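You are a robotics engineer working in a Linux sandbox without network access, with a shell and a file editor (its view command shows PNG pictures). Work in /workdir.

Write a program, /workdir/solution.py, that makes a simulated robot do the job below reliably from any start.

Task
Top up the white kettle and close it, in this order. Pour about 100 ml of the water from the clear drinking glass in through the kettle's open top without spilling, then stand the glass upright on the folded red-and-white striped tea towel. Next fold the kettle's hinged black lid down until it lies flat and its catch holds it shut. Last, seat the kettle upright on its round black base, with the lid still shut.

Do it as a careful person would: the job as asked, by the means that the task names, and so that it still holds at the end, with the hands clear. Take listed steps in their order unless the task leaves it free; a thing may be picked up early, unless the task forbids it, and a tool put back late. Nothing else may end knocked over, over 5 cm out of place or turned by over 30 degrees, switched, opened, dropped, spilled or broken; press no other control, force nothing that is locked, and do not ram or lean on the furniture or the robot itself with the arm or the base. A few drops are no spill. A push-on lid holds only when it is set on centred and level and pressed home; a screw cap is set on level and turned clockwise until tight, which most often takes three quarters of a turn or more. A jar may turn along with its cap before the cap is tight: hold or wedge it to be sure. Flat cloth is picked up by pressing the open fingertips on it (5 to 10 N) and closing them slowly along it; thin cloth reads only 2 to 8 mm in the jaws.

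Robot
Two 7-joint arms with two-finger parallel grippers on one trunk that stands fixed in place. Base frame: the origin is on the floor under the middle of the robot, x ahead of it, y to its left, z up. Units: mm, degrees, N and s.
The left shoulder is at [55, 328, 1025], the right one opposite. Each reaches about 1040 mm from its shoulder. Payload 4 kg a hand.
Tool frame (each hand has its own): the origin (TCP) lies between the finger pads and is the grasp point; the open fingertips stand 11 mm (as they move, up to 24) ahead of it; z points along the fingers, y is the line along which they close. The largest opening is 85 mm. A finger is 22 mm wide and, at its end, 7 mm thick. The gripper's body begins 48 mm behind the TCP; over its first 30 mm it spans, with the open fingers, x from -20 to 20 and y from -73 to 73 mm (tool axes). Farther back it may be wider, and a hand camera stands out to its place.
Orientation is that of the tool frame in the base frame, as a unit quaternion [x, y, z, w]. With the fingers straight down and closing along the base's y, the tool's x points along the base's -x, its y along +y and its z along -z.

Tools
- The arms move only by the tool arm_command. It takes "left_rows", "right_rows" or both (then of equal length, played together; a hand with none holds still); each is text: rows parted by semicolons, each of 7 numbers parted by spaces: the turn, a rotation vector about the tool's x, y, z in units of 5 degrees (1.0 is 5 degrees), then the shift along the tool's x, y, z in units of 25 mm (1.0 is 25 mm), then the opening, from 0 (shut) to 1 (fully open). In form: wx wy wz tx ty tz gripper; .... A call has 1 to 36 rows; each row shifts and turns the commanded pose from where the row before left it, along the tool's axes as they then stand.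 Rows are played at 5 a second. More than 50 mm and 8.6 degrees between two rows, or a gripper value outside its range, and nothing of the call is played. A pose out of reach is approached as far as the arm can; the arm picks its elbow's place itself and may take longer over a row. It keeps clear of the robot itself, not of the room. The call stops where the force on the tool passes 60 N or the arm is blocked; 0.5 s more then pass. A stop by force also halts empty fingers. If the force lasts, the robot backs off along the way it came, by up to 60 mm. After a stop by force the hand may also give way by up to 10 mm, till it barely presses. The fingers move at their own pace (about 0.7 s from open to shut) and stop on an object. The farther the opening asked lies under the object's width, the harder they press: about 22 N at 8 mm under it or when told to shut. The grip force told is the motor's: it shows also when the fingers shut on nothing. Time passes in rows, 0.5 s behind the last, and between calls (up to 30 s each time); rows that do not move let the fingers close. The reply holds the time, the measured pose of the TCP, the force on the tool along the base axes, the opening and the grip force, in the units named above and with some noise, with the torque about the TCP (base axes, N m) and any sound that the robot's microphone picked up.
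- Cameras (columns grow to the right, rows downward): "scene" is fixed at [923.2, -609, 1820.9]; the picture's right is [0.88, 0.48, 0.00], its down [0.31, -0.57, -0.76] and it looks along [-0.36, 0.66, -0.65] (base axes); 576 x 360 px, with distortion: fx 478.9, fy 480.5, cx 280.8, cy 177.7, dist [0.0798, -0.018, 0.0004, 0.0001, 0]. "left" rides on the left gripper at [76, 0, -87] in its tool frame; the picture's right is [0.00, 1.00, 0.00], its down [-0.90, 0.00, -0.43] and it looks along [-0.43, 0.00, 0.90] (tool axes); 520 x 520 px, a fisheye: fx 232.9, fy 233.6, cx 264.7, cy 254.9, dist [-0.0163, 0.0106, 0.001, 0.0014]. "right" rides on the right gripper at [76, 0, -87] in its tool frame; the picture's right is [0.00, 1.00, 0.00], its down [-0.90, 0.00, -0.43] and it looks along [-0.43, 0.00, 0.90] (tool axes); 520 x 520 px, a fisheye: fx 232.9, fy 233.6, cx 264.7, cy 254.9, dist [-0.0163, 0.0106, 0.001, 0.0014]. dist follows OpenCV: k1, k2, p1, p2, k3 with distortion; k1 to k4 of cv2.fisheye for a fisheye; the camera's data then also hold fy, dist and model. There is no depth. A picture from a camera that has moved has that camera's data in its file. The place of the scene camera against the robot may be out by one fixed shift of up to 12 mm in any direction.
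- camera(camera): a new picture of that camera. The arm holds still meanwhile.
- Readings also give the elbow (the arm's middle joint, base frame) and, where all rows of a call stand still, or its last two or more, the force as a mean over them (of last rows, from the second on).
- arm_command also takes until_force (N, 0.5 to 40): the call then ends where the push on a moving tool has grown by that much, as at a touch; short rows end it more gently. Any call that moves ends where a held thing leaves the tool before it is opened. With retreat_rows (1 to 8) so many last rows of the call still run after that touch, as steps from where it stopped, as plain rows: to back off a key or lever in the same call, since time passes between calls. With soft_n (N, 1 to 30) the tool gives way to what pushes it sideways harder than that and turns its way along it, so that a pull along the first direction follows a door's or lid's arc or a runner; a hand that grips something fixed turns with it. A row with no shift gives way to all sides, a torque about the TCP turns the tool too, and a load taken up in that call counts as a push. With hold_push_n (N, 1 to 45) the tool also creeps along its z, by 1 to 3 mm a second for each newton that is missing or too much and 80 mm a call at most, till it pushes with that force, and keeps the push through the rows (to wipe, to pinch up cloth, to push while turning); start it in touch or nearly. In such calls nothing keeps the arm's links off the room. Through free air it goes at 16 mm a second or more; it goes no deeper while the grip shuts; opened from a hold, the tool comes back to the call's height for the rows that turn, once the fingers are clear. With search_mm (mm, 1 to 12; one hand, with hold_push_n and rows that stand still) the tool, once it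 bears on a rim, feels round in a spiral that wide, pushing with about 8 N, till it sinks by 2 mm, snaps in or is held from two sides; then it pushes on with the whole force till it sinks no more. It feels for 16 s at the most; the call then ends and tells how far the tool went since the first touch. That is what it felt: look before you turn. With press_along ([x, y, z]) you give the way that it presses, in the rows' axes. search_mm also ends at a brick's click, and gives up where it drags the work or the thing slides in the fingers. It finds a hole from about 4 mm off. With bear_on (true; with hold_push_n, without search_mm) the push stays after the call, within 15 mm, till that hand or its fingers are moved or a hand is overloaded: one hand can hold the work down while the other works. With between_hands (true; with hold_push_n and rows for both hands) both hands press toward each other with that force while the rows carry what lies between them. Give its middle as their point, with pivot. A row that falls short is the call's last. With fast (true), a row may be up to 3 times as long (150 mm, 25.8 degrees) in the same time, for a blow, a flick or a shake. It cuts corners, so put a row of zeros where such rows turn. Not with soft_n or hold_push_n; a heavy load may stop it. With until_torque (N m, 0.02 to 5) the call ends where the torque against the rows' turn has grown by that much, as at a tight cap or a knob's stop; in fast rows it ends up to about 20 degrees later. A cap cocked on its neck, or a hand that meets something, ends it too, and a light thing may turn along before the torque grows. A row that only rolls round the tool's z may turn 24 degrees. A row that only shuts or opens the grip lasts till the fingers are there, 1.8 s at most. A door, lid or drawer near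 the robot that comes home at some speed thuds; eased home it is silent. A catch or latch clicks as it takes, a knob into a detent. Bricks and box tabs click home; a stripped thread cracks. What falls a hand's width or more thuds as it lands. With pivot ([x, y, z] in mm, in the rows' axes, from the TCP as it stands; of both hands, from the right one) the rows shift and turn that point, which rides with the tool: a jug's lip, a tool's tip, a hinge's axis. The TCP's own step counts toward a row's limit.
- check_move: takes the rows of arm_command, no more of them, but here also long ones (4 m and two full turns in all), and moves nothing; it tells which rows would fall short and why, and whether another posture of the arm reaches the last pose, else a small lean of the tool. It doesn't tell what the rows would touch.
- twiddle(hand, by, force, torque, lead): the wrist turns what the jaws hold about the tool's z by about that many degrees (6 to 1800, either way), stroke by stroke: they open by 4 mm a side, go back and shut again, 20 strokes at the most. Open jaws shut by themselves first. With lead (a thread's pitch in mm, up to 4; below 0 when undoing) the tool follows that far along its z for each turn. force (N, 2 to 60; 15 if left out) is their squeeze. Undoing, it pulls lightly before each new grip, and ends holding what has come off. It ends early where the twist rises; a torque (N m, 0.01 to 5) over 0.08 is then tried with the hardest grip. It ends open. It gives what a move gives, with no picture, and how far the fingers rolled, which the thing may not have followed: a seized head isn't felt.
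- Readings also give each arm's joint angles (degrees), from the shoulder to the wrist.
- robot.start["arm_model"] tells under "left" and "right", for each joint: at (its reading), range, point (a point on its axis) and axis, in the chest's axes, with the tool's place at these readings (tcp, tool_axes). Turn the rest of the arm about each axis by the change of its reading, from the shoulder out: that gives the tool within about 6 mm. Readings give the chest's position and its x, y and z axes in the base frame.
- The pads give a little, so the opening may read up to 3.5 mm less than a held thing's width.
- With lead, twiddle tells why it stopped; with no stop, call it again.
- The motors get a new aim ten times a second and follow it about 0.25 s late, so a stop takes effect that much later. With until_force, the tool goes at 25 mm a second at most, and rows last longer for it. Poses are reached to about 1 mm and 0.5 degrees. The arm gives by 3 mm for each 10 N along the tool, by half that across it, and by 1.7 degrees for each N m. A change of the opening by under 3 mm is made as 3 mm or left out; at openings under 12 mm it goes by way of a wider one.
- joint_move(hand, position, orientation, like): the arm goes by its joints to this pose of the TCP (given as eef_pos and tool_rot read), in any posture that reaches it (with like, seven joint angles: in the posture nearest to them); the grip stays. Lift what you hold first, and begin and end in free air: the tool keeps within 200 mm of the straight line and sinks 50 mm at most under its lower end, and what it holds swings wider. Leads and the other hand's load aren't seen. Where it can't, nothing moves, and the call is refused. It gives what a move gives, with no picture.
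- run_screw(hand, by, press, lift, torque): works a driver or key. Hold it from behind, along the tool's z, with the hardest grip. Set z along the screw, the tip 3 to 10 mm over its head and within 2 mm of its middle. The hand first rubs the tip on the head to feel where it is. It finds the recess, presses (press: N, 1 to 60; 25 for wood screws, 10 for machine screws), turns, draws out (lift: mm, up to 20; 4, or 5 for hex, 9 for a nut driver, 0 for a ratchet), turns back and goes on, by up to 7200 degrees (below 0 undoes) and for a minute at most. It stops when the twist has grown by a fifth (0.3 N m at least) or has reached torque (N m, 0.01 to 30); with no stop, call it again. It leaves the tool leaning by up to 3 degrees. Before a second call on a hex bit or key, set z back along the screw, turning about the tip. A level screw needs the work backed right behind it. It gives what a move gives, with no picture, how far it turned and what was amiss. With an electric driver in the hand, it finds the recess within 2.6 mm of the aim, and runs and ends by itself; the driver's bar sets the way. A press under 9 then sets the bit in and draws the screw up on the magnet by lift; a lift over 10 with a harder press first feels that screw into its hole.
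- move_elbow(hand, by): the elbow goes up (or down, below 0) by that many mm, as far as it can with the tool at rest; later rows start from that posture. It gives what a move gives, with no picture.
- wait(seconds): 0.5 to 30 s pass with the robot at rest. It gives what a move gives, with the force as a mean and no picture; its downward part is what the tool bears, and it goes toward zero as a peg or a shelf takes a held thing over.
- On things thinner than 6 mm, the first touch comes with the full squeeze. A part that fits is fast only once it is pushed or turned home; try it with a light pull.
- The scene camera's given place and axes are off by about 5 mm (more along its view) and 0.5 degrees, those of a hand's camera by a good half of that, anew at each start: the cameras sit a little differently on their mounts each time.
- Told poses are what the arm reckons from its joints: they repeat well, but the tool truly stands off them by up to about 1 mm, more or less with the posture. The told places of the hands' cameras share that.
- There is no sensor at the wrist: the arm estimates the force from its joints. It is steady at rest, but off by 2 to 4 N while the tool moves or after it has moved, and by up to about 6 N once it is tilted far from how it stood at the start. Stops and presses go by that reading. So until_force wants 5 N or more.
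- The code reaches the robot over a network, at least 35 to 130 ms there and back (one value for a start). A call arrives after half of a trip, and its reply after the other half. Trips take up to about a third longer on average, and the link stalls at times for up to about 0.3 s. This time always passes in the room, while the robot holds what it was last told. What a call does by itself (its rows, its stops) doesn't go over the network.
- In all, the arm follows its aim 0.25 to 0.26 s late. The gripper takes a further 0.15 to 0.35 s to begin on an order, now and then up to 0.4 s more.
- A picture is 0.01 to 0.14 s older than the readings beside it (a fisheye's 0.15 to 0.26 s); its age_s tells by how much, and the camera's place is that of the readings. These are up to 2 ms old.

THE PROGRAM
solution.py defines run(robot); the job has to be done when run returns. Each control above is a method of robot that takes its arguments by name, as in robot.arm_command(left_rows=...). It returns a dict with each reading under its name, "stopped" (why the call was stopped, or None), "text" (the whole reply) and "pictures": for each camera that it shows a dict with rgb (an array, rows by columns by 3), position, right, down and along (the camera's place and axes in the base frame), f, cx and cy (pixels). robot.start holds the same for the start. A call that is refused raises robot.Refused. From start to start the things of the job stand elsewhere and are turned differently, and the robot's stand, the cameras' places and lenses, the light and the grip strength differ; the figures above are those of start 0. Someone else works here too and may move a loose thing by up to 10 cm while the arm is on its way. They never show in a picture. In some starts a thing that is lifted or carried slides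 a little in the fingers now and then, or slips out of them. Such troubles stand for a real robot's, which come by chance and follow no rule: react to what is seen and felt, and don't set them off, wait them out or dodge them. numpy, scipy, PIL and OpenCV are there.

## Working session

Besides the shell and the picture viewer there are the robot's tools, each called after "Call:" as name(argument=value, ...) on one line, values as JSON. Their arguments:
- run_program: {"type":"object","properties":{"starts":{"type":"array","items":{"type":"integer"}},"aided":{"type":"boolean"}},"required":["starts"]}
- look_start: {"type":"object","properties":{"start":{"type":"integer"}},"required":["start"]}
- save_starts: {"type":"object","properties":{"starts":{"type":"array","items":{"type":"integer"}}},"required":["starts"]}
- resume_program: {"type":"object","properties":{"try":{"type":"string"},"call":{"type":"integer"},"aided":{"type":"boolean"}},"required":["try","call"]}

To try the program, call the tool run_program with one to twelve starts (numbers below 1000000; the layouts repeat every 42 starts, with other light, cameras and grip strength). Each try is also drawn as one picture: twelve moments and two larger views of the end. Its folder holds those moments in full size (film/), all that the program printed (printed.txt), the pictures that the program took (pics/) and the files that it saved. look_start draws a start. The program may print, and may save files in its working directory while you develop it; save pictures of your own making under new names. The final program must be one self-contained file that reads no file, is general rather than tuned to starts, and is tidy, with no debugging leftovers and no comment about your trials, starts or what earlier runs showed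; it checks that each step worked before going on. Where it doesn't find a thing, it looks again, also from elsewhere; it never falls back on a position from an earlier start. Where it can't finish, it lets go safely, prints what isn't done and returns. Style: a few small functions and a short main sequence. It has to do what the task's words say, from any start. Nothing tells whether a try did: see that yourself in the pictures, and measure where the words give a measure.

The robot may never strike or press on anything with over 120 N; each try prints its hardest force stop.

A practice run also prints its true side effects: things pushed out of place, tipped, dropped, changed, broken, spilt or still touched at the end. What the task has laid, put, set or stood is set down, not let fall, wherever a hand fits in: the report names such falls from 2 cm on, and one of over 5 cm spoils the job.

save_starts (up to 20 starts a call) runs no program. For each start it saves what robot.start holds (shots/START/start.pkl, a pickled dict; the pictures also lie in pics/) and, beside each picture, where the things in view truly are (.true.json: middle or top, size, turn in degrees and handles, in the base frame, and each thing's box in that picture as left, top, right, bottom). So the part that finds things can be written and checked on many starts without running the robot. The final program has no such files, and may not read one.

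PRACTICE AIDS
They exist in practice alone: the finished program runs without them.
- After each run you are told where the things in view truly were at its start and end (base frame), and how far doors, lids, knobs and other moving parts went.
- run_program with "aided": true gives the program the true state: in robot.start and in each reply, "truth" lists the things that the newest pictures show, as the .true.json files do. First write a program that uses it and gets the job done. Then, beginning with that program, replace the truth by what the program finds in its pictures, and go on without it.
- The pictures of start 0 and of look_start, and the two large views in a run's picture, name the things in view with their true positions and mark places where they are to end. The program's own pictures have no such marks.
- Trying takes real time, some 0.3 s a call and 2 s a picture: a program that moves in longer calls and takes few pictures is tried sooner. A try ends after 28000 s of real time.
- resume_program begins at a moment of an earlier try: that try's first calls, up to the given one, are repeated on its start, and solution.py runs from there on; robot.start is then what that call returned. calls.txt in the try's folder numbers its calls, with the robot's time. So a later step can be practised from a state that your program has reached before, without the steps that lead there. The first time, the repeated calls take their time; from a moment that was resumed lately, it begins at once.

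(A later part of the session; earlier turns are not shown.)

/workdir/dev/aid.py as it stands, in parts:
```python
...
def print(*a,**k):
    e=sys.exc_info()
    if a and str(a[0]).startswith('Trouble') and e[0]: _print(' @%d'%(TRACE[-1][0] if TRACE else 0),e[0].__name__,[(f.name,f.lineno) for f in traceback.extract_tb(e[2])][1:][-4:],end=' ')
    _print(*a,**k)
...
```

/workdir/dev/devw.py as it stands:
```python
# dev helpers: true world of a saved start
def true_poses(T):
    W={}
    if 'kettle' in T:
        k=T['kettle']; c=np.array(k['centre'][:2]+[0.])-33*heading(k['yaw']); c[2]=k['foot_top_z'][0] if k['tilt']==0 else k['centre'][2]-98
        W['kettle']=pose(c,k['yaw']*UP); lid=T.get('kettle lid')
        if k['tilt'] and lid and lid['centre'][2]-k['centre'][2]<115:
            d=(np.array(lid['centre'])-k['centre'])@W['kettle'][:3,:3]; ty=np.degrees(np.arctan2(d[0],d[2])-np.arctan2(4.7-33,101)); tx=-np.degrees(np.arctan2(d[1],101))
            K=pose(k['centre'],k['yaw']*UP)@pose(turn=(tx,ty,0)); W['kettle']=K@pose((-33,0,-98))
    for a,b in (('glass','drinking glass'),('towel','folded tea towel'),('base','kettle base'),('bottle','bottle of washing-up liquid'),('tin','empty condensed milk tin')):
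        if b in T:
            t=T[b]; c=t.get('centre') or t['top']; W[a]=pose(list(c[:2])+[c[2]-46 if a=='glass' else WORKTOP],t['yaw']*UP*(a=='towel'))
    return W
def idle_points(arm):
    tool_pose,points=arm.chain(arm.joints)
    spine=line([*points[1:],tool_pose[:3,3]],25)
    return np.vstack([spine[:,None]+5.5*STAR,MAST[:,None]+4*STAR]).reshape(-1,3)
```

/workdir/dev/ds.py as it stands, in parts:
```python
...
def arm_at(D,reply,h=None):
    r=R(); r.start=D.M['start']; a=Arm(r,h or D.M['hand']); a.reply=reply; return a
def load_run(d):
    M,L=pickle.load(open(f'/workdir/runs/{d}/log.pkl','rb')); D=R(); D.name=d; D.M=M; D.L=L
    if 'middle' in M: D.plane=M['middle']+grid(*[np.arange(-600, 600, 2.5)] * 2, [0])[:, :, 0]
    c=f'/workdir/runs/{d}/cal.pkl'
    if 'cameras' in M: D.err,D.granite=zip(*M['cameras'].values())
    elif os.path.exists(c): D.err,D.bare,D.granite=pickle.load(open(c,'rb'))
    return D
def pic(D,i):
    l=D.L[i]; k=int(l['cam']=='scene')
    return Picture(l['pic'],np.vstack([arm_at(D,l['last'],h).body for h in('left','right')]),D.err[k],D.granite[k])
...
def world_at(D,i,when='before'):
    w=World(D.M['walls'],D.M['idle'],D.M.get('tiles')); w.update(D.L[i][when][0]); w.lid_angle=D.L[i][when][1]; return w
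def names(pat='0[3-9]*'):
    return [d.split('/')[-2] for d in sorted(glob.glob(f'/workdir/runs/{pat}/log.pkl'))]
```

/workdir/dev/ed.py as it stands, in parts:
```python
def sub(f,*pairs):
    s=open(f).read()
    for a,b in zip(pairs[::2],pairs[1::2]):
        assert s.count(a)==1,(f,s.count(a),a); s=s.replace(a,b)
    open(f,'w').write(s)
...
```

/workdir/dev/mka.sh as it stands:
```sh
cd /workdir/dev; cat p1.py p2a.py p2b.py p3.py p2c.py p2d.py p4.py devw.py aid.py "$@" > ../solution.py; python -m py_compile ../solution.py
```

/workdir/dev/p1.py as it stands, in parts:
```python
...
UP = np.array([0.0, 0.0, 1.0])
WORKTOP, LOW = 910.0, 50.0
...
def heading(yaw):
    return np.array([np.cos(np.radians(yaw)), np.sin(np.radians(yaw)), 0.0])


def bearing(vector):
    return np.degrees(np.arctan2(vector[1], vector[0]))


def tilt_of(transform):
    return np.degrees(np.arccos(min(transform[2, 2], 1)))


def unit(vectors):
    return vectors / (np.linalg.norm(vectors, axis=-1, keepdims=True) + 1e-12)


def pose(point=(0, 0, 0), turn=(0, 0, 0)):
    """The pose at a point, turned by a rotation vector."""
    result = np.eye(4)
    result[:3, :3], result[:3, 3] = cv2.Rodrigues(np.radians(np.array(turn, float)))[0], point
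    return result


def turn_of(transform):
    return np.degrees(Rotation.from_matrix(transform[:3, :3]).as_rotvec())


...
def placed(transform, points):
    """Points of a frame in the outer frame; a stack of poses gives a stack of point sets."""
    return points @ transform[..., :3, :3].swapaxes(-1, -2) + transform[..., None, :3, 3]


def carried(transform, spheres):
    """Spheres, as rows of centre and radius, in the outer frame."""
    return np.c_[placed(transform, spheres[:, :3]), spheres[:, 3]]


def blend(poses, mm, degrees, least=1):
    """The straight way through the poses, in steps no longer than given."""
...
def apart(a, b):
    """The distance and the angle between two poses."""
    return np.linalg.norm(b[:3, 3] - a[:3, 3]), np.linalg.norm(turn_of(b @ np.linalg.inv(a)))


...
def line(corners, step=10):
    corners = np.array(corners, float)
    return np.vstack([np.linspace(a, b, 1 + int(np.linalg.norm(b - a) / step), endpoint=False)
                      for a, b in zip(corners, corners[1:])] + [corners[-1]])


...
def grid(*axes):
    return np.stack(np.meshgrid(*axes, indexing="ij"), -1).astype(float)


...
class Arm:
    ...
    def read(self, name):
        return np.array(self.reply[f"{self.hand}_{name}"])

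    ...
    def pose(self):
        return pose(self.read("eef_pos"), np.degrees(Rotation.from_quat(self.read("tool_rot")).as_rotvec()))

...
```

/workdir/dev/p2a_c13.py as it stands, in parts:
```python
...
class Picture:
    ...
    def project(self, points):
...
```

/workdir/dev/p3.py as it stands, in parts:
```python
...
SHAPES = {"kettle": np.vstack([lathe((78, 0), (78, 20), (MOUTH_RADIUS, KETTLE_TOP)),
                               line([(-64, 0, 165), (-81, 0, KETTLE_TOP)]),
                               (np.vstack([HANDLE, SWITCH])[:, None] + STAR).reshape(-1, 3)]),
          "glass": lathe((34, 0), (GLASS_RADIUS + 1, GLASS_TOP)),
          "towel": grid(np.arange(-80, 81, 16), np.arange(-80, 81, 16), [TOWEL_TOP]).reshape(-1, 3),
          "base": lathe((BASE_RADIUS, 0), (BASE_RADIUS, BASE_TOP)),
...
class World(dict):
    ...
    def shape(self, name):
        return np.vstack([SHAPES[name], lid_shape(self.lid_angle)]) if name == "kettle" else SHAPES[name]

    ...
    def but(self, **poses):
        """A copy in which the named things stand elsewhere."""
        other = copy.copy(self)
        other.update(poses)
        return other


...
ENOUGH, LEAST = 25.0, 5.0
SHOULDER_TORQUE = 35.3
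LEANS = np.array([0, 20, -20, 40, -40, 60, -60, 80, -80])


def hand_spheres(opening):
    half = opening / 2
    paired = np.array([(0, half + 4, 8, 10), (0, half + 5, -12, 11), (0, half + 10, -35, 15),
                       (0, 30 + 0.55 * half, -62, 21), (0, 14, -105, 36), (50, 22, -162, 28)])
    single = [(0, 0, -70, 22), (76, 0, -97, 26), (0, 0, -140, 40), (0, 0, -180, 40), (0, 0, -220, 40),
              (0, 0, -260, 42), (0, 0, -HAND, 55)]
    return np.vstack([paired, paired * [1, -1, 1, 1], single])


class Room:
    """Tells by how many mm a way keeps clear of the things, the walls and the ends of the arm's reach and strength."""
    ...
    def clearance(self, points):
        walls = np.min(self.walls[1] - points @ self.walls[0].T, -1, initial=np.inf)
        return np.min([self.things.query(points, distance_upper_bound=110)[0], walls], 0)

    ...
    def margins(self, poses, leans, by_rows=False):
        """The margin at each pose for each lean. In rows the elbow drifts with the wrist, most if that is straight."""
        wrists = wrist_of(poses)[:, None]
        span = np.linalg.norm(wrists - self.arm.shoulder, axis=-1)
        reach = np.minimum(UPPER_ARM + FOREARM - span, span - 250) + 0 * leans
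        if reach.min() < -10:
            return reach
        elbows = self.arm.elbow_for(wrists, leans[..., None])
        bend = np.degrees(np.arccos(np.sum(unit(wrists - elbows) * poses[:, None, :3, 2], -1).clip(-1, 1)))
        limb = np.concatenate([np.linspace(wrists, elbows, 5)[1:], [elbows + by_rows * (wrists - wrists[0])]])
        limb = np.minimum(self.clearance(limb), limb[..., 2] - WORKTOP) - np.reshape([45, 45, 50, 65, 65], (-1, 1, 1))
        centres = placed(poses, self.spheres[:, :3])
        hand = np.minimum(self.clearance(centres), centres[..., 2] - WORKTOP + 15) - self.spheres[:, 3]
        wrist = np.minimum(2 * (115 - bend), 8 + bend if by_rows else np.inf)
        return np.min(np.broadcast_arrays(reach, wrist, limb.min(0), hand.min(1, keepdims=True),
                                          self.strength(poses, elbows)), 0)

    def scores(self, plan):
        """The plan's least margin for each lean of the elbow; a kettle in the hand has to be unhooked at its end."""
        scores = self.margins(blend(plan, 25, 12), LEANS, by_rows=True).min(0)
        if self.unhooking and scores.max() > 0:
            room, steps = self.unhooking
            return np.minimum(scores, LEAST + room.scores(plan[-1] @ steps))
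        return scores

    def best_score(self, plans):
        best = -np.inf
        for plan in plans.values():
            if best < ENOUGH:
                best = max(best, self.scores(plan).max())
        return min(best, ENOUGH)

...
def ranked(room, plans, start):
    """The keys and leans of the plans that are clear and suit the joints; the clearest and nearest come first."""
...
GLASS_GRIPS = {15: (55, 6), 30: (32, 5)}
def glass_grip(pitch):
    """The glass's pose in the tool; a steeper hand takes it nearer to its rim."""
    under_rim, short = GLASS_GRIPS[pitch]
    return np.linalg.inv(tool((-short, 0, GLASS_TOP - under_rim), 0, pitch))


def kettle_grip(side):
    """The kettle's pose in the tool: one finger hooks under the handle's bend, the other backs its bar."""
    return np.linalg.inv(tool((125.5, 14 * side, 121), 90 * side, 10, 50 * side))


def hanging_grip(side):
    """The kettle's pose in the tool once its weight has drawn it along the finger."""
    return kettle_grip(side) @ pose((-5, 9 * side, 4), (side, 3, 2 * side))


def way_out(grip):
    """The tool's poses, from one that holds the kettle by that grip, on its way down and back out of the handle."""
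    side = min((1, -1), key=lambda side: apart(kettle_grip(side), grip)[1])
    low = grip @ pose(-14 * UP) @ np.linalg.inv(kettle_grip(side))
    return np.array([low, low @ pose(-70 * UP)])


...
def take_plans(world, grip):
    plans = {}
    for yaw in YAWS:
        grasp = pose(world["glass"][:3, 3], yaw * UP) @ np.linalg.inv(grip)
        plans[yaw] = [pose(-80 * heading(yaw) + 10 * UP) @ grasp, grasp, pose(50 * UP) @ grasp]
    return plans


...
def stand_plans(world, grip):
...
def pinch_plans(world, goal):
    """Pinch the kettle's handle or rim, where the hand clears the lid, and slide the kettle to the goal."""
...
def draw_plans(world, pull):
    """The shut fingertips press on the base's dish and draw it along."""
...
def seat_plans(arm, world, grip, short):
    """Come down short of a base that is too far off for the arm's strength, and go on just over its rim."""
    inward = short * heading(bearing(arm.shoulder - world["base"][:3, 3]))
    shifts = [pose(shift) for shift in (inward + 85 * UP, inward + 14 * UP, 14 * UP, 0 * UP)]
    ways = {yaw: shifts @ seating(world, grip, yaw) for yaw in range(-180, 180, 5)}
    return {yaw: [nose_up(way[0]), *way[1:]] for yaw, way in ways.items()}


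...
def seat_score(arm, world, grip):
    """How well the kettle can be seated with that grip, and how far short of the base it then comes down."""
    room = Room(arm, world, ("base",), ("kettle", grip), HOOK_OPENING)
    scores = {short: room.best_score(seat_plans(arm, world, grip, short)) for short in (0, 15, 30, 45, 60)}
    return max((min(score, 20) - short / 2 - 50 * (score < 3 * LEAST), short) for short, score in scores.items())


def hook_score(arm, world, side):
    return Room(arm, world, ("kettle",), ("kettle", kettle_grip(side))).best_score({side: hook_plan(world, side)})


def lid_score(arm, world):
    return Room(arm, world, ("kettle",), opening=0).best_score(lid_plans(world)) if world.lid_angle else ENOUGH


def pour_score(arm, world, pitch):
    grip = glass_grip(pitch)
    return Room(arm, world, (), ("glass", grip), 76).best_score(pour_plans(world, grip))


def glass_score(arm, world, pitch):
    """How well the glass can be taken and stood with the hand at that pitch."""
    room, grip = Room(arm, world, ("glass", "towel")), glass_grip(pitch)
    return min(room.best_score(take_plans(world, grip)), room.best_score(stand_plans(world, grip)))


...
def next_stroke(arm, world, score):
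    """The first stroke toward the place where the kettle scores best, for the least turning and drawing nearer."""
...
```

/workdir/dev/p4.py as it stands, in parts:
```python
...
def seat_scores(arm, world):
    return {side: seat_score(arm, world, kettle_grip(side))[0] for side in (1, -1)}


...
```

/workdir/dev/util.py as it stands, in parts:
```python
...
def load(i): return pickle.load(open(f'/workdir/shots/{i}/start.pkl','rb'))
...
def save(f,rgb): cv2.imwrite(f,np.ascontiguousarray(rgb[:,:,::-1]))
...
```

```bash
cd /workdir/dev; cat aid.py | head -70; cat > k6.py <<'EOF'
from ds import *
D=load_run(sys.argv[1])
for i,l in enumerate(D.L):
    if l['cam']!='scene' and 'after' in l and ('lower_kettle' in l['where'] or 'unhook' in l['where']):
        w=world_at(D,i,'after'); a=arm_at(D,l['last'])
        P=a.pose; S=carried(P,hand_spheres(float(a.width)))
        G=placed(w['glass'],SHAPES['glass']); d=cKDTree(G).query(S[:,:3])[0]-S[:,3]
        print(i,l['where'][-3:],'tcp',P[:3,3],'yaw',round(bearing(P[:3,2])),'pitch',round(np.degrees(np.arcsin(-P[2,2]))),'w',a.width,'k',w['kettle'][:3,3],round(bearing(w['kettle'][:3,0])),'tilt',round(tilt_of(w['kettle']),1),'glass',w['glass'][:3,3],'min',d.min().round(),hand_spheres(float(a.width))[d.argmin()])
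        g=np.linalg.inv(P)@w['kettle']
        if 'unhook' in l['where']:
            for Q in blend(P@way_out(g),10,90):
                S=carried(Q,hand_spheres(85)); d=cKDTree(G).query(S[:,:3])[0]-S[:,3]
                print('     ',Q[:3,3],round(bearing(Q[:3,2])),round(np.degrees(np.arcsin(-Q[2,2]))),d.min().round(),hand_spheres(85)[d.argmin()])
EOF
python k6.py 086_start29406
```

```text
# ---- dev harness: logging, and comparing perception with the truth
import pickle,sys,traceback,time
np.set_printoptions(precision=1,suppress=True,linewidth=200)
LOG=[]; TRACE=[]; TRUTH={}; META={}; FRESH=set()
class Proxy:
    def __init__(s,robot): s._r=robot; s.start=robot.start; s.Refused=robot.Refused; s.n=0; s.last=robot.start; s.note(robot.start)
    def note(s,r):
        for t in r.get('truth',[]): TRUTH.setdefault(t['name'],{}).update(t); FRESH.add(t['name'])
    def __getattr__(s,name):
        def call(**k):
            try: r=getattr(s._r,name)(**k); s.n+=1
            except s.Refused as e: print(' REFUSED',str(e)[:200],np.array(k.get('like',0)),end=''); raise
            if name=='camera':
                if k['camera']!='scene': FRESH.clear()
                s.note(r); st=[f.name for f in traceback.extract_stack()]
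                LOG.append(dict(where=[x for x in st if x in globals() and x not in('run','look','_real','_observe')],n=s.n,cam=k['camera'],pic=r['pictures'][k['camera']],truth=r.get('truth'),all=copy.deepcopy(TRUTH),last={a:b for a,b in s.last.items() if a not in('pictures','truth')}))
            elif name!='check_move':
                s.last=r; TRACE.append((s.n,name,{a:b for a,b in r.items() if a not in('pictures','truth')}))
                if 'heard' in r['text']: print(' [%d'%s.n,[l for l in r['text'].split('\n') if 'heard' in l][0][7:40]+']',end='')
            return r
        return call
LIMIT={'kettle':5,'glass':5,'base':6,'towel':22,'bottle':20,'tin':20}
def compare(world,names):
    W=true_poses(TRUTH)
    for n in names:
        if n in W and n in world:
            e,a=np.hypot(*(world[n]-W[n])[:2,3]),apart(world[n],W[n])[1]
            if e>LIMIT[n] or (n=='kettle' and a>4): print(' ERR%d %s %.0f'%(len(LOG)-2,n[:2],e)+('/%.0f'%a if n=='kettle' else ''),end='')
_observe=observe
def observe(arm,world,target=None):
    before=world.but(); load=arm.load; shown=_observe(arm,world,target)
    for l in LOG[-2:]: l.update(name=target,load=load,before=(dict(before),before.lid_angle),after=(dict(world),world.lid_angle),grip=arm.load)
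    if target and not shown: print(' UNSEEN%d'%(len(LOG)-2),target[:2],end='')
    moved_=[n for n in before if n!=arm.holding and apart(before[n],world[n])[0]>15]
    for n in moved_: print(' MOVED%d %s %.0f'%(len(LOG)-2,n[:2],apart(before[n],world[n])[0]),end='')
    if before.lid_angle!=world.lid_angle: print(' LID%.0f'%world.lid_angle,end='')
    if TRUTH: compare(world,{target,*moved_,arm.holding if not arm.hooks or world['kettle'][2,3]<960 else None})
    return shown
_survey=survey
def survey(robot):
    arm,world=_survey(robot); META.update(hand=arm.hand,walls=world.walls,cameras=arm.cameras,idle=world.own_body,world=dict(world),tiles=world.tiles,middle=worktop_middle(Picture(robot.start["pictures"]["scene"])))
    n,d=world.walls; print('%s w%d'%(arm.hand[0],len(d)),end='')
    if len(d)==2:
        for nm,ex in(('bottle',(551,98)),('tin',(452,76))):
            if nm not in world or np.abs(d-n@world[nm][:3,3]-ex).max()>20: print(' ODD',nm,nm in world and d-n@world[nm][:3,3],end='')
    compare(world,['kettle','glass','base','towel']); return arm,world
_print=print
def print(*a,**k):
    e=sys.exc_info()
    if a and str(a[0]).startswith('Trouble') and e[0]: _print(' @%d'%(TRACE[-1][0] if TRACE else 0),e[0].__name__,[(f.name,f.lineno) for f in traceback.extract_tb(e[2])][1:][-4:],end=' ')
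    _print(*a,**k)
_real=run
def run(robot):
    t=time.process_time()
    try: _real(Proxy(robot))
    except Exception as e: print(' FAILED',repr(e)[:130],[(f.name,f.lineno) for f in traceback.extract_tb(sys.exc_info()[2])][2:][-4:],end='')
    if 'kettle base' in TRUTH:
        W=true_poses(TRUTH); print(' END',(W['kettle']-W['base'])[:2,3],'z',TRUTH['kettle']['centre'][2]-1025,'tilt',TRUTH['kettle']['tilt'],end='')
    print(' cpu%.0f'%(time.process_time()-t))
    META['trace']=TRACE; META['start']={k:v for k,v in robot.start.items()}
    pickle.dump((META,LOG),open('log.pkl','wb'))
64 ['approach', 'observe', 'observe'] tcp [ 914.3  332.7 1136. ] yaw 5 pitch 7 w 61.9 k [ 894.5  455.2 1013.6] -79 tilt 3.4 glass [706.2 365.2 927. ] min 100.0 [   0.    0. -180.   40.]
66 ['lower_kettle', 'observe', 'observe'] tcp [ 912.1  330.6 1064.8] yaw 5 pitch 11 w 61.9 k [901.6 459.5 942.6] -83 tilt 3.4 glass [706.2 365.2 927. ] min 42.0 [   0.    0. -180.   40.]
68 ['unhook', 'observe', 'observe'] tcp [ 911.2  329.9 1043.9] yaw 5 pitch 13 w 60.1 k [899.3 454.9 929.3] -84 tilt 2.0 glass [706.2 365.2 927. ] min 29.0 [   0.    0. -180.   40.]
      [ 922.3  329.2 1034.4] 6 8 9.0 [   0.    0. -180.   40.]
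      [ 913.7  328.3 1035.7] 6 8 8.0 [   0.    0. -180.   40.]
      [ 905.1  327.5 1036.9] 6 8 8.0 [   0.    0. -180.   40.]
      [ 896.5  326.6 1038.2] 6 8 9.0 [   0.    0. -180.   40.]
      [ 887.9  325.7 1039.5] 6 8 10.0 [   0.    0. -180.   40.]
      [ 879.2  324.9 1040.7] 6 8 9.0 [   0.    0. -140.   40.]
      [ 870.6  324.  1042. ] 6 8 8.0 [   0.    0. -140.   40.]
      [ 862.   323.2 1043.3] 6 8 8.0 [   0.    0. -140.   40.]
      [ 853.4  322.3 1044.5] 6 8 9.0 [   0.    0. -140.   40.]
70 ['unhook', 'observe', 'observe'] tcp [ 854.4  322.1 1044.5] yaw 6 pitch 8 w 85.0 k [901.5 458.6 929.9] -84 tilt 2.8 glass [706.2 365.2 927. ] min 9.0 [   0.    0. -140.   40.]
      [ 924.2  331.7 1033.6] 6 8 7.0 [   0.    0. -180.   40.]
      [ 914.3  330.6 1034.9] 6 8 6.0 [   0.    0. -180.   40.]
      [ 904.4  329.6 1036.3] 6 8 5.0 [   0.    0. -180.   40.]
      [ 894.6  328.5 1037.6] 6 8 6.0 [   0.    0. -180.   40.]
      [ 884.7  327.5 1039. ] 6 8 7.0 [   0.    0. -140.   40.]
      [ 874.9  326.4 1040.3] 6 8 6.0 [   0.    0. -140.   40.]
      [ 865.   325.4 1041.6] 6 8 5.0 [   0.    0. -140.   40.]
      [ 855.2  324.4 1043. ] 6 8 6.0 [   0.    0. -140.   40.]
```

```bash
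cd /workdir/dev; cat > k7.py <<'EOF'
from ds import *
D=load_run(sys.argv[1]); T=[]
for i in map(int,sys.argv[2:]):
    l=D.L[i]; a=arm_at(D,l['last']); p=pic(D,i); P=a.pose
    S=carried(P,hand_spheres(float(a.width))); c=p.project(placed(P,np.array([[0,0,-120.]])))[0]; k=4
    x0,y0=int(c[0])-60,int(c[1])-45
    M=np.array([[k,0,-k*x0+(k-1)/2],[0,k,-k*y0+(k-1)/2]],float)
    im=cv2.warpAffine(np.clip(255*(l['pic']['rgb']/255.)**0.7,0,255).astype(np.uint8),M,(120*k,90*k),flags=cv2.INTER_CUBIC)
    for s in S:
        q=p.project(s[None,:3])[0]; r=s[3]*p.data['f']/np.linalg.norm(s[:3]-p.eye)
        cv2.circle(im,tuple(int(v) for v in M@[*q,1]),int(r*k),(0,255,0),1)
    o=placed(P,np.array([[0,0,-130.],[60,0,-130],[0,60,-130]])); q=[tuple(int(v) for v in M@[*x,1]) for x in p.project(o)]
    cv2.line(im,q[0],q[1],(255,0,0),1); cv2.line(im,q[0],q[2],(0,255,255),1)
    cv2.putText(im,str(i),(2,14),0,0.5,(255,255,0),1); T.append(im)
util.save('v.png',util.grid(T,3))
EOF
python k7.py 086_start29406 47 49 51 53 59 69 71 73 61
```

```text
(no output)
```

View /workdir/dev/v.png

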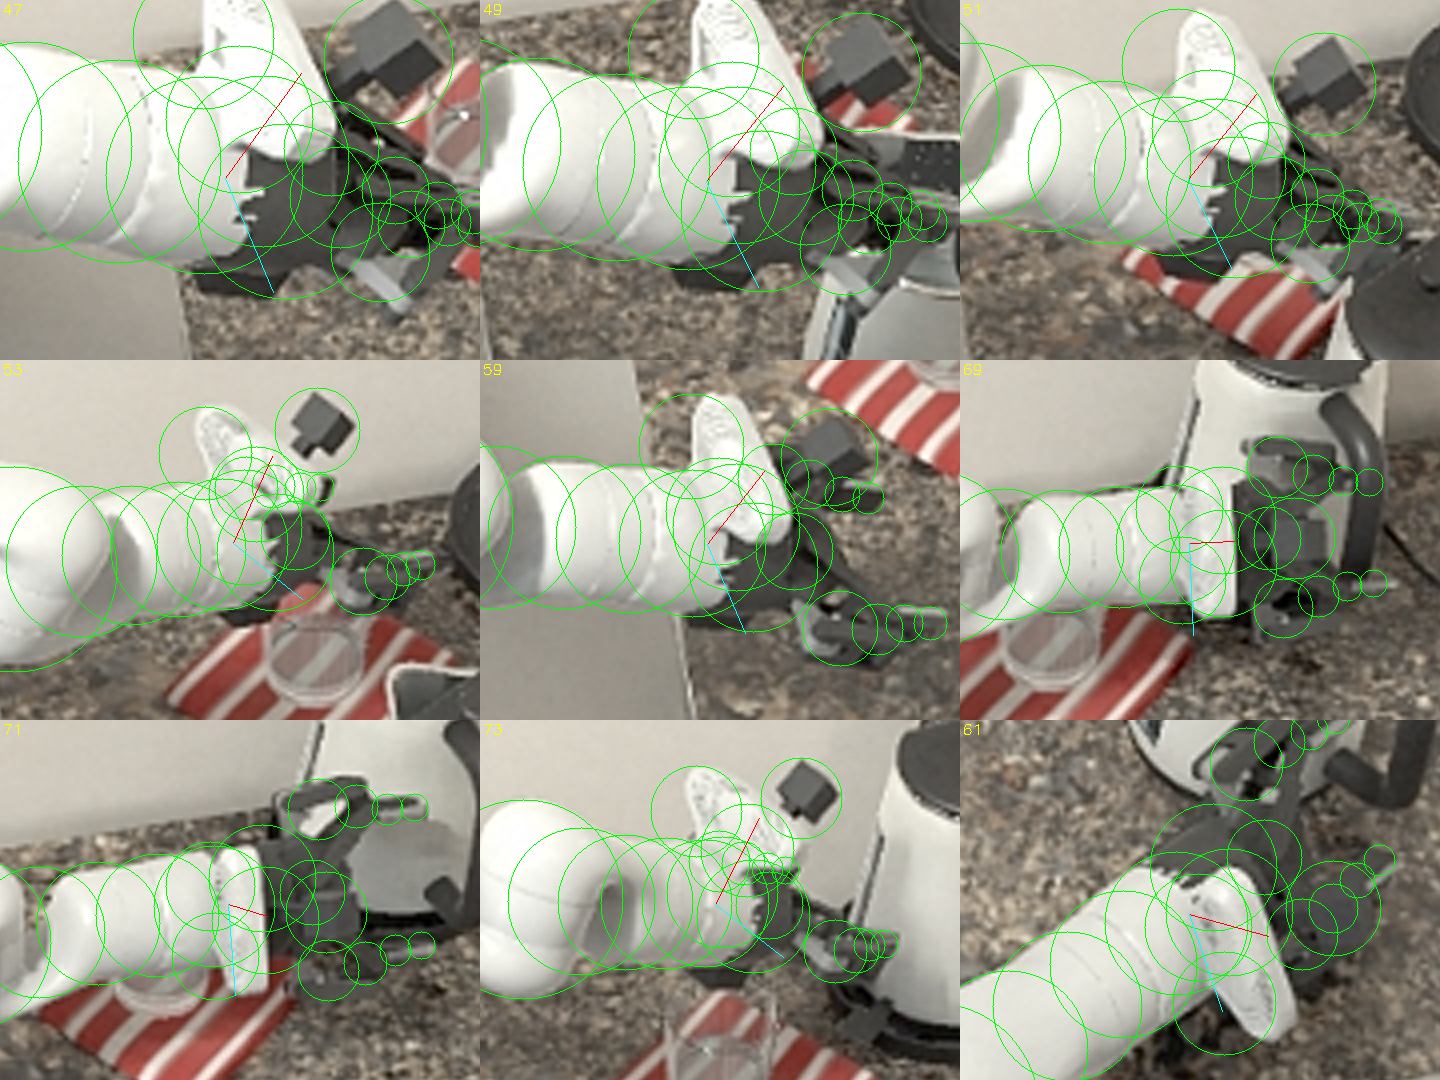

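```bash
cd /workdir/dev; cat > k8.py <<'EOF'
from ds import *
C=[]
for r in names('08[1-6]*'):
    D=load_run(r)
    for i,l in enumerate(D.L):
        if l['cam']=='scene' and l['last'].get('left_eef_pos') is not None and 'hand' in D.M:
            a=arm_at(D,l['last']); P=a.pose; c=placed(P,np.array([[0,0,-120.]]))[0]
            eye=np.array(l['pic']['position']); v=unit(c-eye)@P[:3,:3]; 
            C.append((r,i,v,np.linalg.norm(c-eye),c))
pickle.dump(C,open('k8.pkl','wb'))
EOF
python k8.py; cat > k9.py <<'EOF'
from ds import *
C=pickle.load(open('k8.pkl','rb')); T=[]
def best(f,n):
    out=[]
    for c in sorted(C,key=f):
        if all(c[0]!=o[0] for o in out): out.append(c)
        if len(out)==n: return out
sel=best(lambda c:-abs(c[2][1])+c[3]/6000,3)+best(lambda c:-c[2][0]+c[3]/6000,2)+best(lambda c:-abs(c[2][2])+abs(c[2][0])+c[3]/6000,1)
for r,i,v,dist,c in sel:
    D=load_run(r); l=D.L[i]; a=arm_at(D,l['last']); p=pic(D,i); P=a.pose; print(r,i,(v*100).round(),dist.round())
    k=2
    z,u=np.meshgrid(np.arange(-220,30,1/k),np.arange(110,-110,-1/k))
    ax=np.argmax(np.abs(v))
    pts=np.stack([u,0*u,z],-1) if ax==1 else np.stack([0*u-50,u,z],-1) if ax==0 else np.stack([u,z+95,0*u-120],-1)
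    im=cv2.remap(np.clip(255*(l['pic']['rgb']/255.)**0.6,0,255).astype(np.uint8),p.project(placed(P,pts)).astype(np.float32),None,cv2.INTER_CUBIC)
    for zz in range(-200,30,50): cv2.line(im,((zz+220)*k,0),((zz+220)*k,439),(0,255,0),1); cv2.putText(im,str(zz),((zz+220)*k,12),0,0.4,(255,0,0),1)
    for uu in range(-100,101,50): cv2.line(im,(0,(110-uu)*k),(499,(110-uu)*k),(0,255,0),1); cv2.putText(im,str(uu),(0,(110-uu)*k),0,0.4,(255,0,0),1)
    T.append(im)
util.save('v.png',util.grid(T,3))
EOF
python k9.py
```

```text
083_start21017 49 [ -7. -99.  -9.] 915.0
081_start21011 53 [   1. -100.    3.] 986.0
083_start21012 5 [   4. -100.    4.] 993.0
083_start21022 5 [ 60. -69.  40.] 1252.0
081_start16827 5 [ 53. -77.  36.] 966.0
082_start21010 3 [ 6. 21. 98.] 770.0
```

View /workdir/dev/v.png

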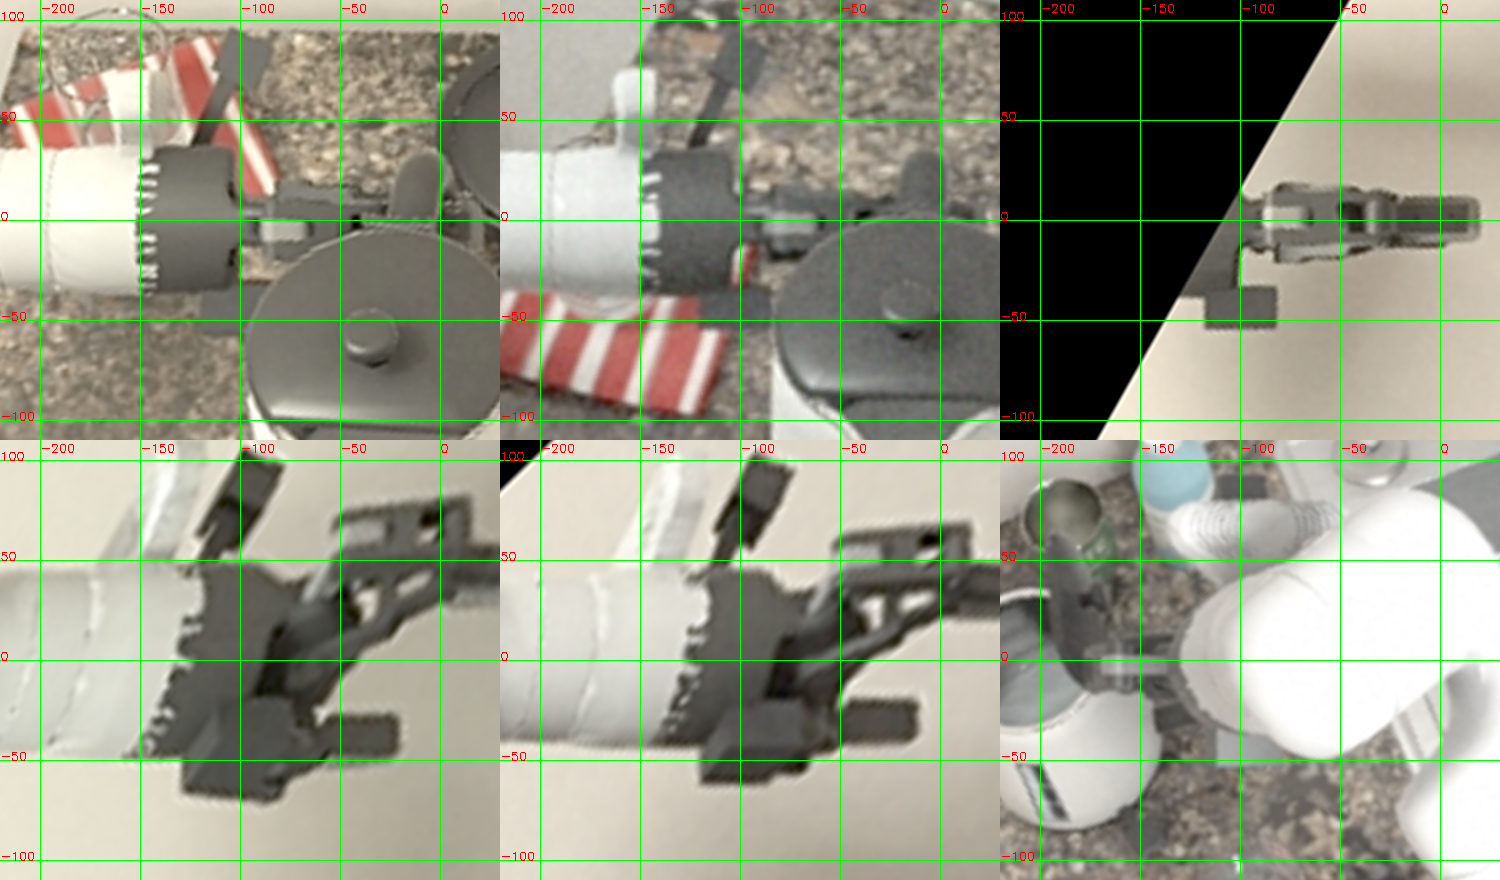

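```bash
cd /workdir/dev; for f in p1 p2a p2b p3 p2c p2d p4; do cp $f.py ${f}_c15a.py; done; nproc; cat > k10.py <<'EOF'
from ds import *
BOX=grid(np.linspace(-55,-35,3),np.linspace(-17,17,5),np.linspace(-120,-84,5)).reshape(-1,3)
for r in names('08[1-6]*'):
    D=load_run(r)
    if 'hand' not in D.M: continue
    obs=[(l['n'],i) for i,l in enumerate(D.L) if 'after' in l and l['cam']!='scene']
    last=None; out={}
    for n,name,rep in D.M['trace']:
        if D.M['hand']+'_eef_pos' not in rep: continue
        P=arm_at(D,rep).pose; k=[i for m,i in obs if m<=n]
        if k and last is not None:
            l=D.L[k[-1]]; w=world_at(D,k[-1],'after'); pts=placed(blend([last,P],10,5),BOX).reshape(-1,3)
            nxt=D.L[min([i for m,i in obs if m>n] or [k[-1]])]
            for nm in w:
                if (l['grip'] and l['grip'][0]==nm) or (nxt['grip'] and nxt['grip'][0]==nm) or apart(w[nm],nxt['after'][0].get(nm,w[nm]))[1]>10: continue
                if nm=='kettle' and nxt['after'][1]!=w.lid_angle or nm=='kettle' and 'shut_lid' in nxt['where'] and 'approach' not in nxt['where']: w.lid_angle=0
                d=cKDTree(placed(w[nm],w.shape(nm))).query(pts)[0].min()
                if d<min(14,out.get(nm,(99,))[0]): out[nm]=(round(d),[x for x in nxt['where'] if x not in('observe','attempt','approach')][-1])
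        last=P
    if out: print(r,int(r.split('start')[1])%42,out)
EOF
python k10.py
```

```text
2
081_start16827 27 {'towel': (10, 'stand_glass')}
081_start21001 1 {'towel': (7, 'stand_glass')}
081_start21027 27 {'towel': (12, 'stand_glass')}
081_start21038 38 {'towel': (9, 'stand_glass'), 'glass': (6, 'inspect')}
081_start21040 40 {'towel': (10, 'stand_glass')}
082_start21006 6 {'glass': (2, 'inspect')}
082_start21007 7 {'towel': (13, 'stand_glass')}
082_start21008 8 {'glass': (13, 'draw_base')}
082_start21009 9 {'towel': (8, 'stand_glass')}
082_start21010 10 {'towel': (7, 'stand_glass')}
082_start21063 21 {'towel': (14, 'stand_glass')}
083_start21012 12 {'towel': (12, 'stand_glass')}
083_start21014 14 {'towel': (12, 'stand_glass')}
083_start21015 15 {'towel': (3, 'stand_glass')}
083_start21016 16 {'towel': (7, 'stand_glass')}
083_start21017 17 {'towel': (7, 'stand_glass')}
083_start21019 19 {'towel': (13, 'stand_glass')}
083_start21025 25 {'towel': (3, 'stand_glass')}
083_start21044 2 {'towel': (11, 'stand_glass')}
084_start25228 28 {'towel': (8, 'stand_glass')}
084_start25231 31 {'towel': (9, 'stand_glass')}
084_start25232 32 {'towel': (13, 'stand_glass')}
084_start25234 34 {'glass': (9, 'arrange_kettle'), 'towel': (8, 'stand_glass')}
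084_start25235 35 {'towel': (8, 'stand_glass')}
084_start25236 36 {'towel': (8, 'stand_glass')}
084_start25241 41 {'towel': (10, 'stand_glass')}
086_start29406 6 {'glass': (2, 'inspect')}
```

```bash
cd /workdir/dev; cat ed.py; python - <<'EOF'
from ed import *
import inspect
s=open('p3.py').read()
s=s.replace('''LEANS = np.array([0, 20, -20, 40, -40, 60, -60, 80, -80])
''','''LEANS = np.array([0, 20, -20, 40, -40, 60, -60, 80, -80])
WRIST_BOX = grid([-42], [-7, 7], [-94, -110], [16]).reshape(-1, 4)
''')
s=s.replace('''def hand_spheres(opening):
    half''','''def hand_spheres(opening):
    """Spheres that cover the hand. The box under its wrist comes first."""
    half''')
s=s.replace("return np.vstack([paired, paired * [1, -1, 1, 1], single])","return np.vstack([WRIST_BOX, paired, paired * [1, -1, 1, 1], single])")
s=s.replace('''        centres = placed(poses, self.spheres[:, :3])
        hand = np.minimum(self.clearance(centres), centres[..., 2] - WORKTOP + 15) - self.spheres[:, 3]
''','''        centres = placed(poses, self.spheres[:, :3])
        may_skim = np.where(np.arange(len(self.spheres)) < len(WRIST_BOX), 35, 15)
        hand = np.minimum(self.clearance(centres), centres[..., 2] - WORKTOP + may_skim) - self.spheres[:, 3]
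''')
open('p3.py','w').write(s)
EOF
diff p3.py p3_c15a.py; cat > k11.py <<'EOF'
from ds import *
FULL=WRIST_BOX.copy(); NONE=np.zeros((0,4))
done=set()
for r in names('08[1-6]*')[::-1]:
    lay=int(r.split('start')[1])%42
    if lay in done or lay%2!=int(sys.argv[1]): continue
    D=load_run(r)
    ii=[i for i,l in enumerate(D.L) if 'after' in l and l['cam']!='scene' and 'hook_kettle' in l['where']]
    if not ii: continue
    done.add(lay); i=ii[0]; w=world_at(D,i,'after'); a=arm_at(D,D.L[i]['last']); w.done_with=('glass','towel')
    side=[min((1,-1),key=lambda s:apart(kettle_grip(s),D.L[j]['grip'][1])[1]) for j in ii if D.L[j]['grip']][0]
    res=[]
    for WRIST_BOX in (NONE,FULL):
        res.append([np.round(seat_score(a,w,hanging_grip(s)),0).tolist() for s in(side,-side)]+[round(hook_score(a,w,side))])
    if res[0]!=res[1] or res[1][0][0]<5: print(lay,r,side,res[0],'->',res[1])
print(sorted(done))
EOF
python k11.py 0 > o1.txt & python k11.py 1 > o2.txt; wait; cat o1.txt o2.txt
```

```text
def sub(f,*pairs):
    s=open(f).read()
    for a,b in zip(pairs[::2],pairs[1::2]):
        assert s.count(a)==1,(f,s.count(a),a); s=s.replace(a,b)
    open(f,'w').write(s)
def cut(f,a,b,new):
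    s=open(f).read(); i=s.index(a); j=s.index(b,i+1) if b else len(s); open(f,'w').write(s[:i]+new+s[j:])
80d79
< WRIST_BOX = grid([-42], [-7, 7], [-94, -110], [16]).reshape(-1, 4)
84d82
<     """Spheres that cover the hand. The box under its wrist comes first."""
90c88
<     return np.vstack([WRIST_BOX, paired, paired * [1, -1, 1, 1], single])
---
>     return np.vstack([paired, paired * [1, -1, 1, 1], single])
133,134c131
<         may_skim = np.where(np.arange(len(self.spheres)) < len(WRIST_BOX), 35, 15)
<         hand = np.minimum(self.clearance(centres), centres[..., 2] - WORKTOP + may_skim) - self.spheres[:, 3]
---
>         hand = np.minimum(self.clearance(centres), centres[..., 2] - WORKTOP + 15) - self.spheres[:, 3]
[0, 2, 4, 6, 8, 10, 12, 14, 16, 18, 20, 22, 24, 26, 28, 30, 32, 34, 36, 38, 40]
[1, 3, 5, 7, 9, 11, 13, 15, 17, 19, 21, 23, 25, 27, 29, 31, 33, 35, 37, 39, 41]
```

```bash
cd /workdir/dev; sed -i 's/^FULL=WRIST_BOX.copy()/import ds\nFULL=WRIST_BOX.copy()/; s/for WRIST_BOX in/for ds.WRIST_BOX in/' k11.py; python k11.py 0 > o1.txt & python k11.py 1 > o2.txt; wait; cat o1.txt o2.txt
```

```text
6 086_start29406 1 [[19.0, 0.0], [-68.0, 0.0], 25] -> [[17.0, 0.0], [-68.0, 0.0], 25]
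38 081_start21038 1 [[20.0, 0.0], [19.0, 0.0], 25] -> [[20.0, 0.0], [18.0, 0.0], 25]
[0, 2, 4, 6, 8, 10, 12, 14, 16, 18, 20, 22, 24, 26, 28, 30, 32, 34, 36, 38, 40]
23 081_start21023 1 [[20.0, 0.0], [9.0, 15.0], 25] -> [[20.0, 0.0], [-49.0, 0.0], 25]
[1, 3, 5, 7, 9, 11, 13, 15, 17, 19, 21, 23, 25, 27, 29, 31, 33, 35, 37, 39, 41]
```

```bash
cd /workdir/dev; python k6.py 086_start29406 | head -12; cat > k12.py <<'EOF'
from ds import *
import ds
FULL=WRIST_BOX.copy(); NONE=np.zeros((0,4))
D=load_run(sys.argv[1])
i=[i for i,l in enumerate(D.L) if 'after' in l and l['cam']!='scene' and 'hook_kettle' in l['where']][-1]
w=world_at(D,i,'after'); a=arm_at(D,D.L[i]['last']); a.opening=60
side=min((1,-1),key=lambda s:apart(kettle_grip(s),D.L[i]['grip'][1])[1])
for ds.WRIST_BOX in (NONE,FULL):
    short=seat_score(a,w,hanging_grip(side))[1]
    plans=seat_plans(a,w,hanging_grip(side),short); room=Room(a,w,('base',),('kettle',D.L[i]['grip'][1]),60)
    for k,p in plans.items():
        s=room.scores(p)
        if s.max()>0: print(k,s.round(),room.margins(blend(p,25,12),LEANS,True).min(0).max().round())
    print(list(itertools.islice(ranked(room,plans,a.pose),3)))
EOF
python k12.py 086_start29406
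```

```text
64 ['approach', 'observe', 'observe'] tcp [ 914.3  332.7 1136. ] yaw 5 pitch 7 w 61.9 k [ 894.5  455.2 1013.6] -79 tilt 3.4 glass [706.2 365.2 927. ] min 96.0 [ -42.    7. -110.   16.]
66 ['lower_kettle', 'observe', 'observe'] tcp [ 912.1  330.6 1064.8] yaw 5 pitch 11 w 61.9 k [901.6 459.5 942.6] -83 tilt 3.4 glass [706.2 365.2 927. ] min 42.0 [   0.    0. -180.   40.]
68 ['unhook', 'observe', 'observe'] tcp [ 911.2  329.9 1043.9] yaw 5 pitch 13 w 60.1 k [899.3 454.9 929.3] -84 tilt 2.0 glass [706.2 365.2 927. ] min 29.0 [   0.    0. -180.   40.]
      [ 922.3  329.2 1034.4] 6 8 9.0 [   0.    0. -180.   40.]
      [ 913.7  328.3 1035.7] 6 8 8.0 [   0.    0. -180.   40.]
      [ 905.1  327.5 1036.9] 6 8 8.0 [   0.    0. -180.   40.]
      [ 896.5  326.6 1038.2] 6 8 9.0 [   0.    0. -180.   40.]
      [ 887.9  325.7 1039.5] 6 8 10.0 [   0.    0. -180.   40.]
      [ 879.2  324.9 1040.7] 6 8 8.0 [ -42.    7. -110.   16.]
      [ 870.6  324.  1042. ] 6 8 0.0 [ -42.    7. -110.   16.]
      [ 862.   323.2 1043.3] 6 8 -4.0 [ -42.    7. -110.   16.]
      [ 853.4  322.3 1044.5] 6 8 -6.0 [ -42.    7. -110.   16.]
-15 [ -22.  -11.    4.    4.  -56.    4. -119.    4. -153.] 11.0
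-10 [ -26.   -9.   -5.    8.  -37.    8.  -93.    8. -124.] 18.0
-5 [ -31.   -9.  -17.   15.  -20.   15.  -75.   15. -104.] 20.0
0 [-38. -12. -30.  24.  -5.  24. -55.  24. -83.] 24.0
5 [-46. -17. -44.  22. -25.  25. -34.  25. -61.] 25.0
10 [-55. -25. -59.  14. -45.  23. -33.  25. -37.] 25.0
15 [-66. -36. -74.   1. -65.  14. -56.  25. -56.] 25.0
20 [-78. -49. -89. -15. -85.   9. -80.  16. -80.] 16.0
[(5, np.int64(60)), (10, np.int64(80)), (5, np.int64(80))]
-15 [ -22.  -11.    1.    1.  -56.    1. -119.    1. -153.] 11.0
-10 [ -26.   -9.   -5.    3.  -37.    3.  -93.    3. -124.] 18.0
-5 [ -31.   -9.  -17.    6.  -20.    6.  -75.    6. -104.] 20.0
0 [-38. -12. -30.   9.  -5.   9. -55.   9. -83.] 24.0
5 [-46. -17. -44.  17. -25.  17. -34.  17. -61.] 25.0
10 [-55. -25. -59.  14. -45.  23. -33.  25. -37.] 25.0
15 [-66. -36. -74.   1. -65.  14. -56.  25. -56.] 25.0
20 [-78. -49. -89. -15. -85.   9. -80.  16. -80.] 16.0
[(10, np.int64(80)), (15, np.int64(80)), (10, np.int64(60))]
```

```bash
cd /workdir/dev; cat > k13.py <<'EOF'
from ds import *
import ds
FULL=WRIST_BOX.copy(); NONE=np.zeros((0,4))
done=set()
def desc(s): return None if s is None else (round(np.hypot(*s[:2,3])),round(turn_of(s)[2]))
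for r in names('08[1-6]*')[::-1]:
    lay=int(r.split('start')[1])%42
    if lay in done or lay%2!=int(sys.argv[1]): continue
    D=load_run(r)
    O=[i for i,l in enumerate(D.L) if 'after' in l and l['cam']!='scene']
    if not any('hook_kettle' in D.L[i]['where'] for i in O): continue
    done.add(lay); res=[]
    for ds.WRIST_BOX in (NONE,FULL):
        o={}
        w=world_at(D,O[0]); a=arm_at(D,D.L[O[0]]['last'])
        un={p:glass_score(a,w.but(kettle=pose(-1000*UP)),p) for p in GLASS_GRIPS}; pitch=max(GLASS_GRIPS,key=lambda p:un[p]-p/3); o['pitch']=pitch; o['un']=round(un[pitch])
        o['s1']=desc(next_stroke(a,w,lambda w:min(pour_score(a,w,pitch),ENOUGH+glass_score(a,w,pitch)-un[pitch])))
        i=[i for i in O if 'inspect' in D.L[i]['where']][0]; w=world_at(D,i,'after')
        o['take']=round(Room(a,w,('glass',)).best_score(take_plans(w,glass_grip(pitch)))); o['pour']=round(pour_score(a,w,pitch))
        i=[i for i in O if 'stand_glass' in D.L[i]['where']]; w=world_at(D,i[0],'after')
        o['stand']=round(Room(a,w,('towel',),('glass',glass_grip(pitch)),76).best_score(stand_plans(w,glass_grip(pitch))))
        w=world_at(D,i[-1],'after'); seats=seat_scores(a,w); o['seats']=[round(v) for v in seats.values()]
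        o['draw']=round(Room(a,w,('base',),opening=0).best_score(draw_plans(w,35*heading(bearing(a.shoulder-w['base'][:3,3])))))
        cs=lambda w,side:min(hook_score(a,w,side),ENOUGH+seats[side]-max(seats.values()))
        o['s2']=desc(next_stroke(a,w,lambda w:min(lid_score(a,w),max(cs(w,s) for s in seats))))
        i=[i for i in O if 'shut_lid' in D.L[i]['where'] and 'best_side' not in D.L[i]['where']][0]; w=world_at(D,i,'after'); o['lid']=round(lid_score(a,w))
        o['pinches']=len(pinch_plans(w,w['kettle']))
        res.append(o)
    d={k:(res[0][k],res[1][k]) for k in o if res[0][k]!=res[1][k] and k!='pinches'}
    if d: print(lay,d,flush=True)
print(res[0]['pinches'],res[1]['pinches'],len(done))
EOF
(timeout 560 python k13.py 0 > o1.txt 2>&1 &  timeout 560 python k13.py 1 > o2.txt 2>&1; wait); cat o1.txt o2.txt
```

```text
18 {'draw': (21, 20)}
40 38 21
23 {'seats': ([20, -46], [20, -49])}
22 22 21
```

```bash
cd /workdir/dev; python - <<'EOF'
from ed import *
sub('p3.py','(50, 22, -162, 28)','(54, 22, -153, 27)')
EOF
sh mka.sh
```

```text
(no output)
```

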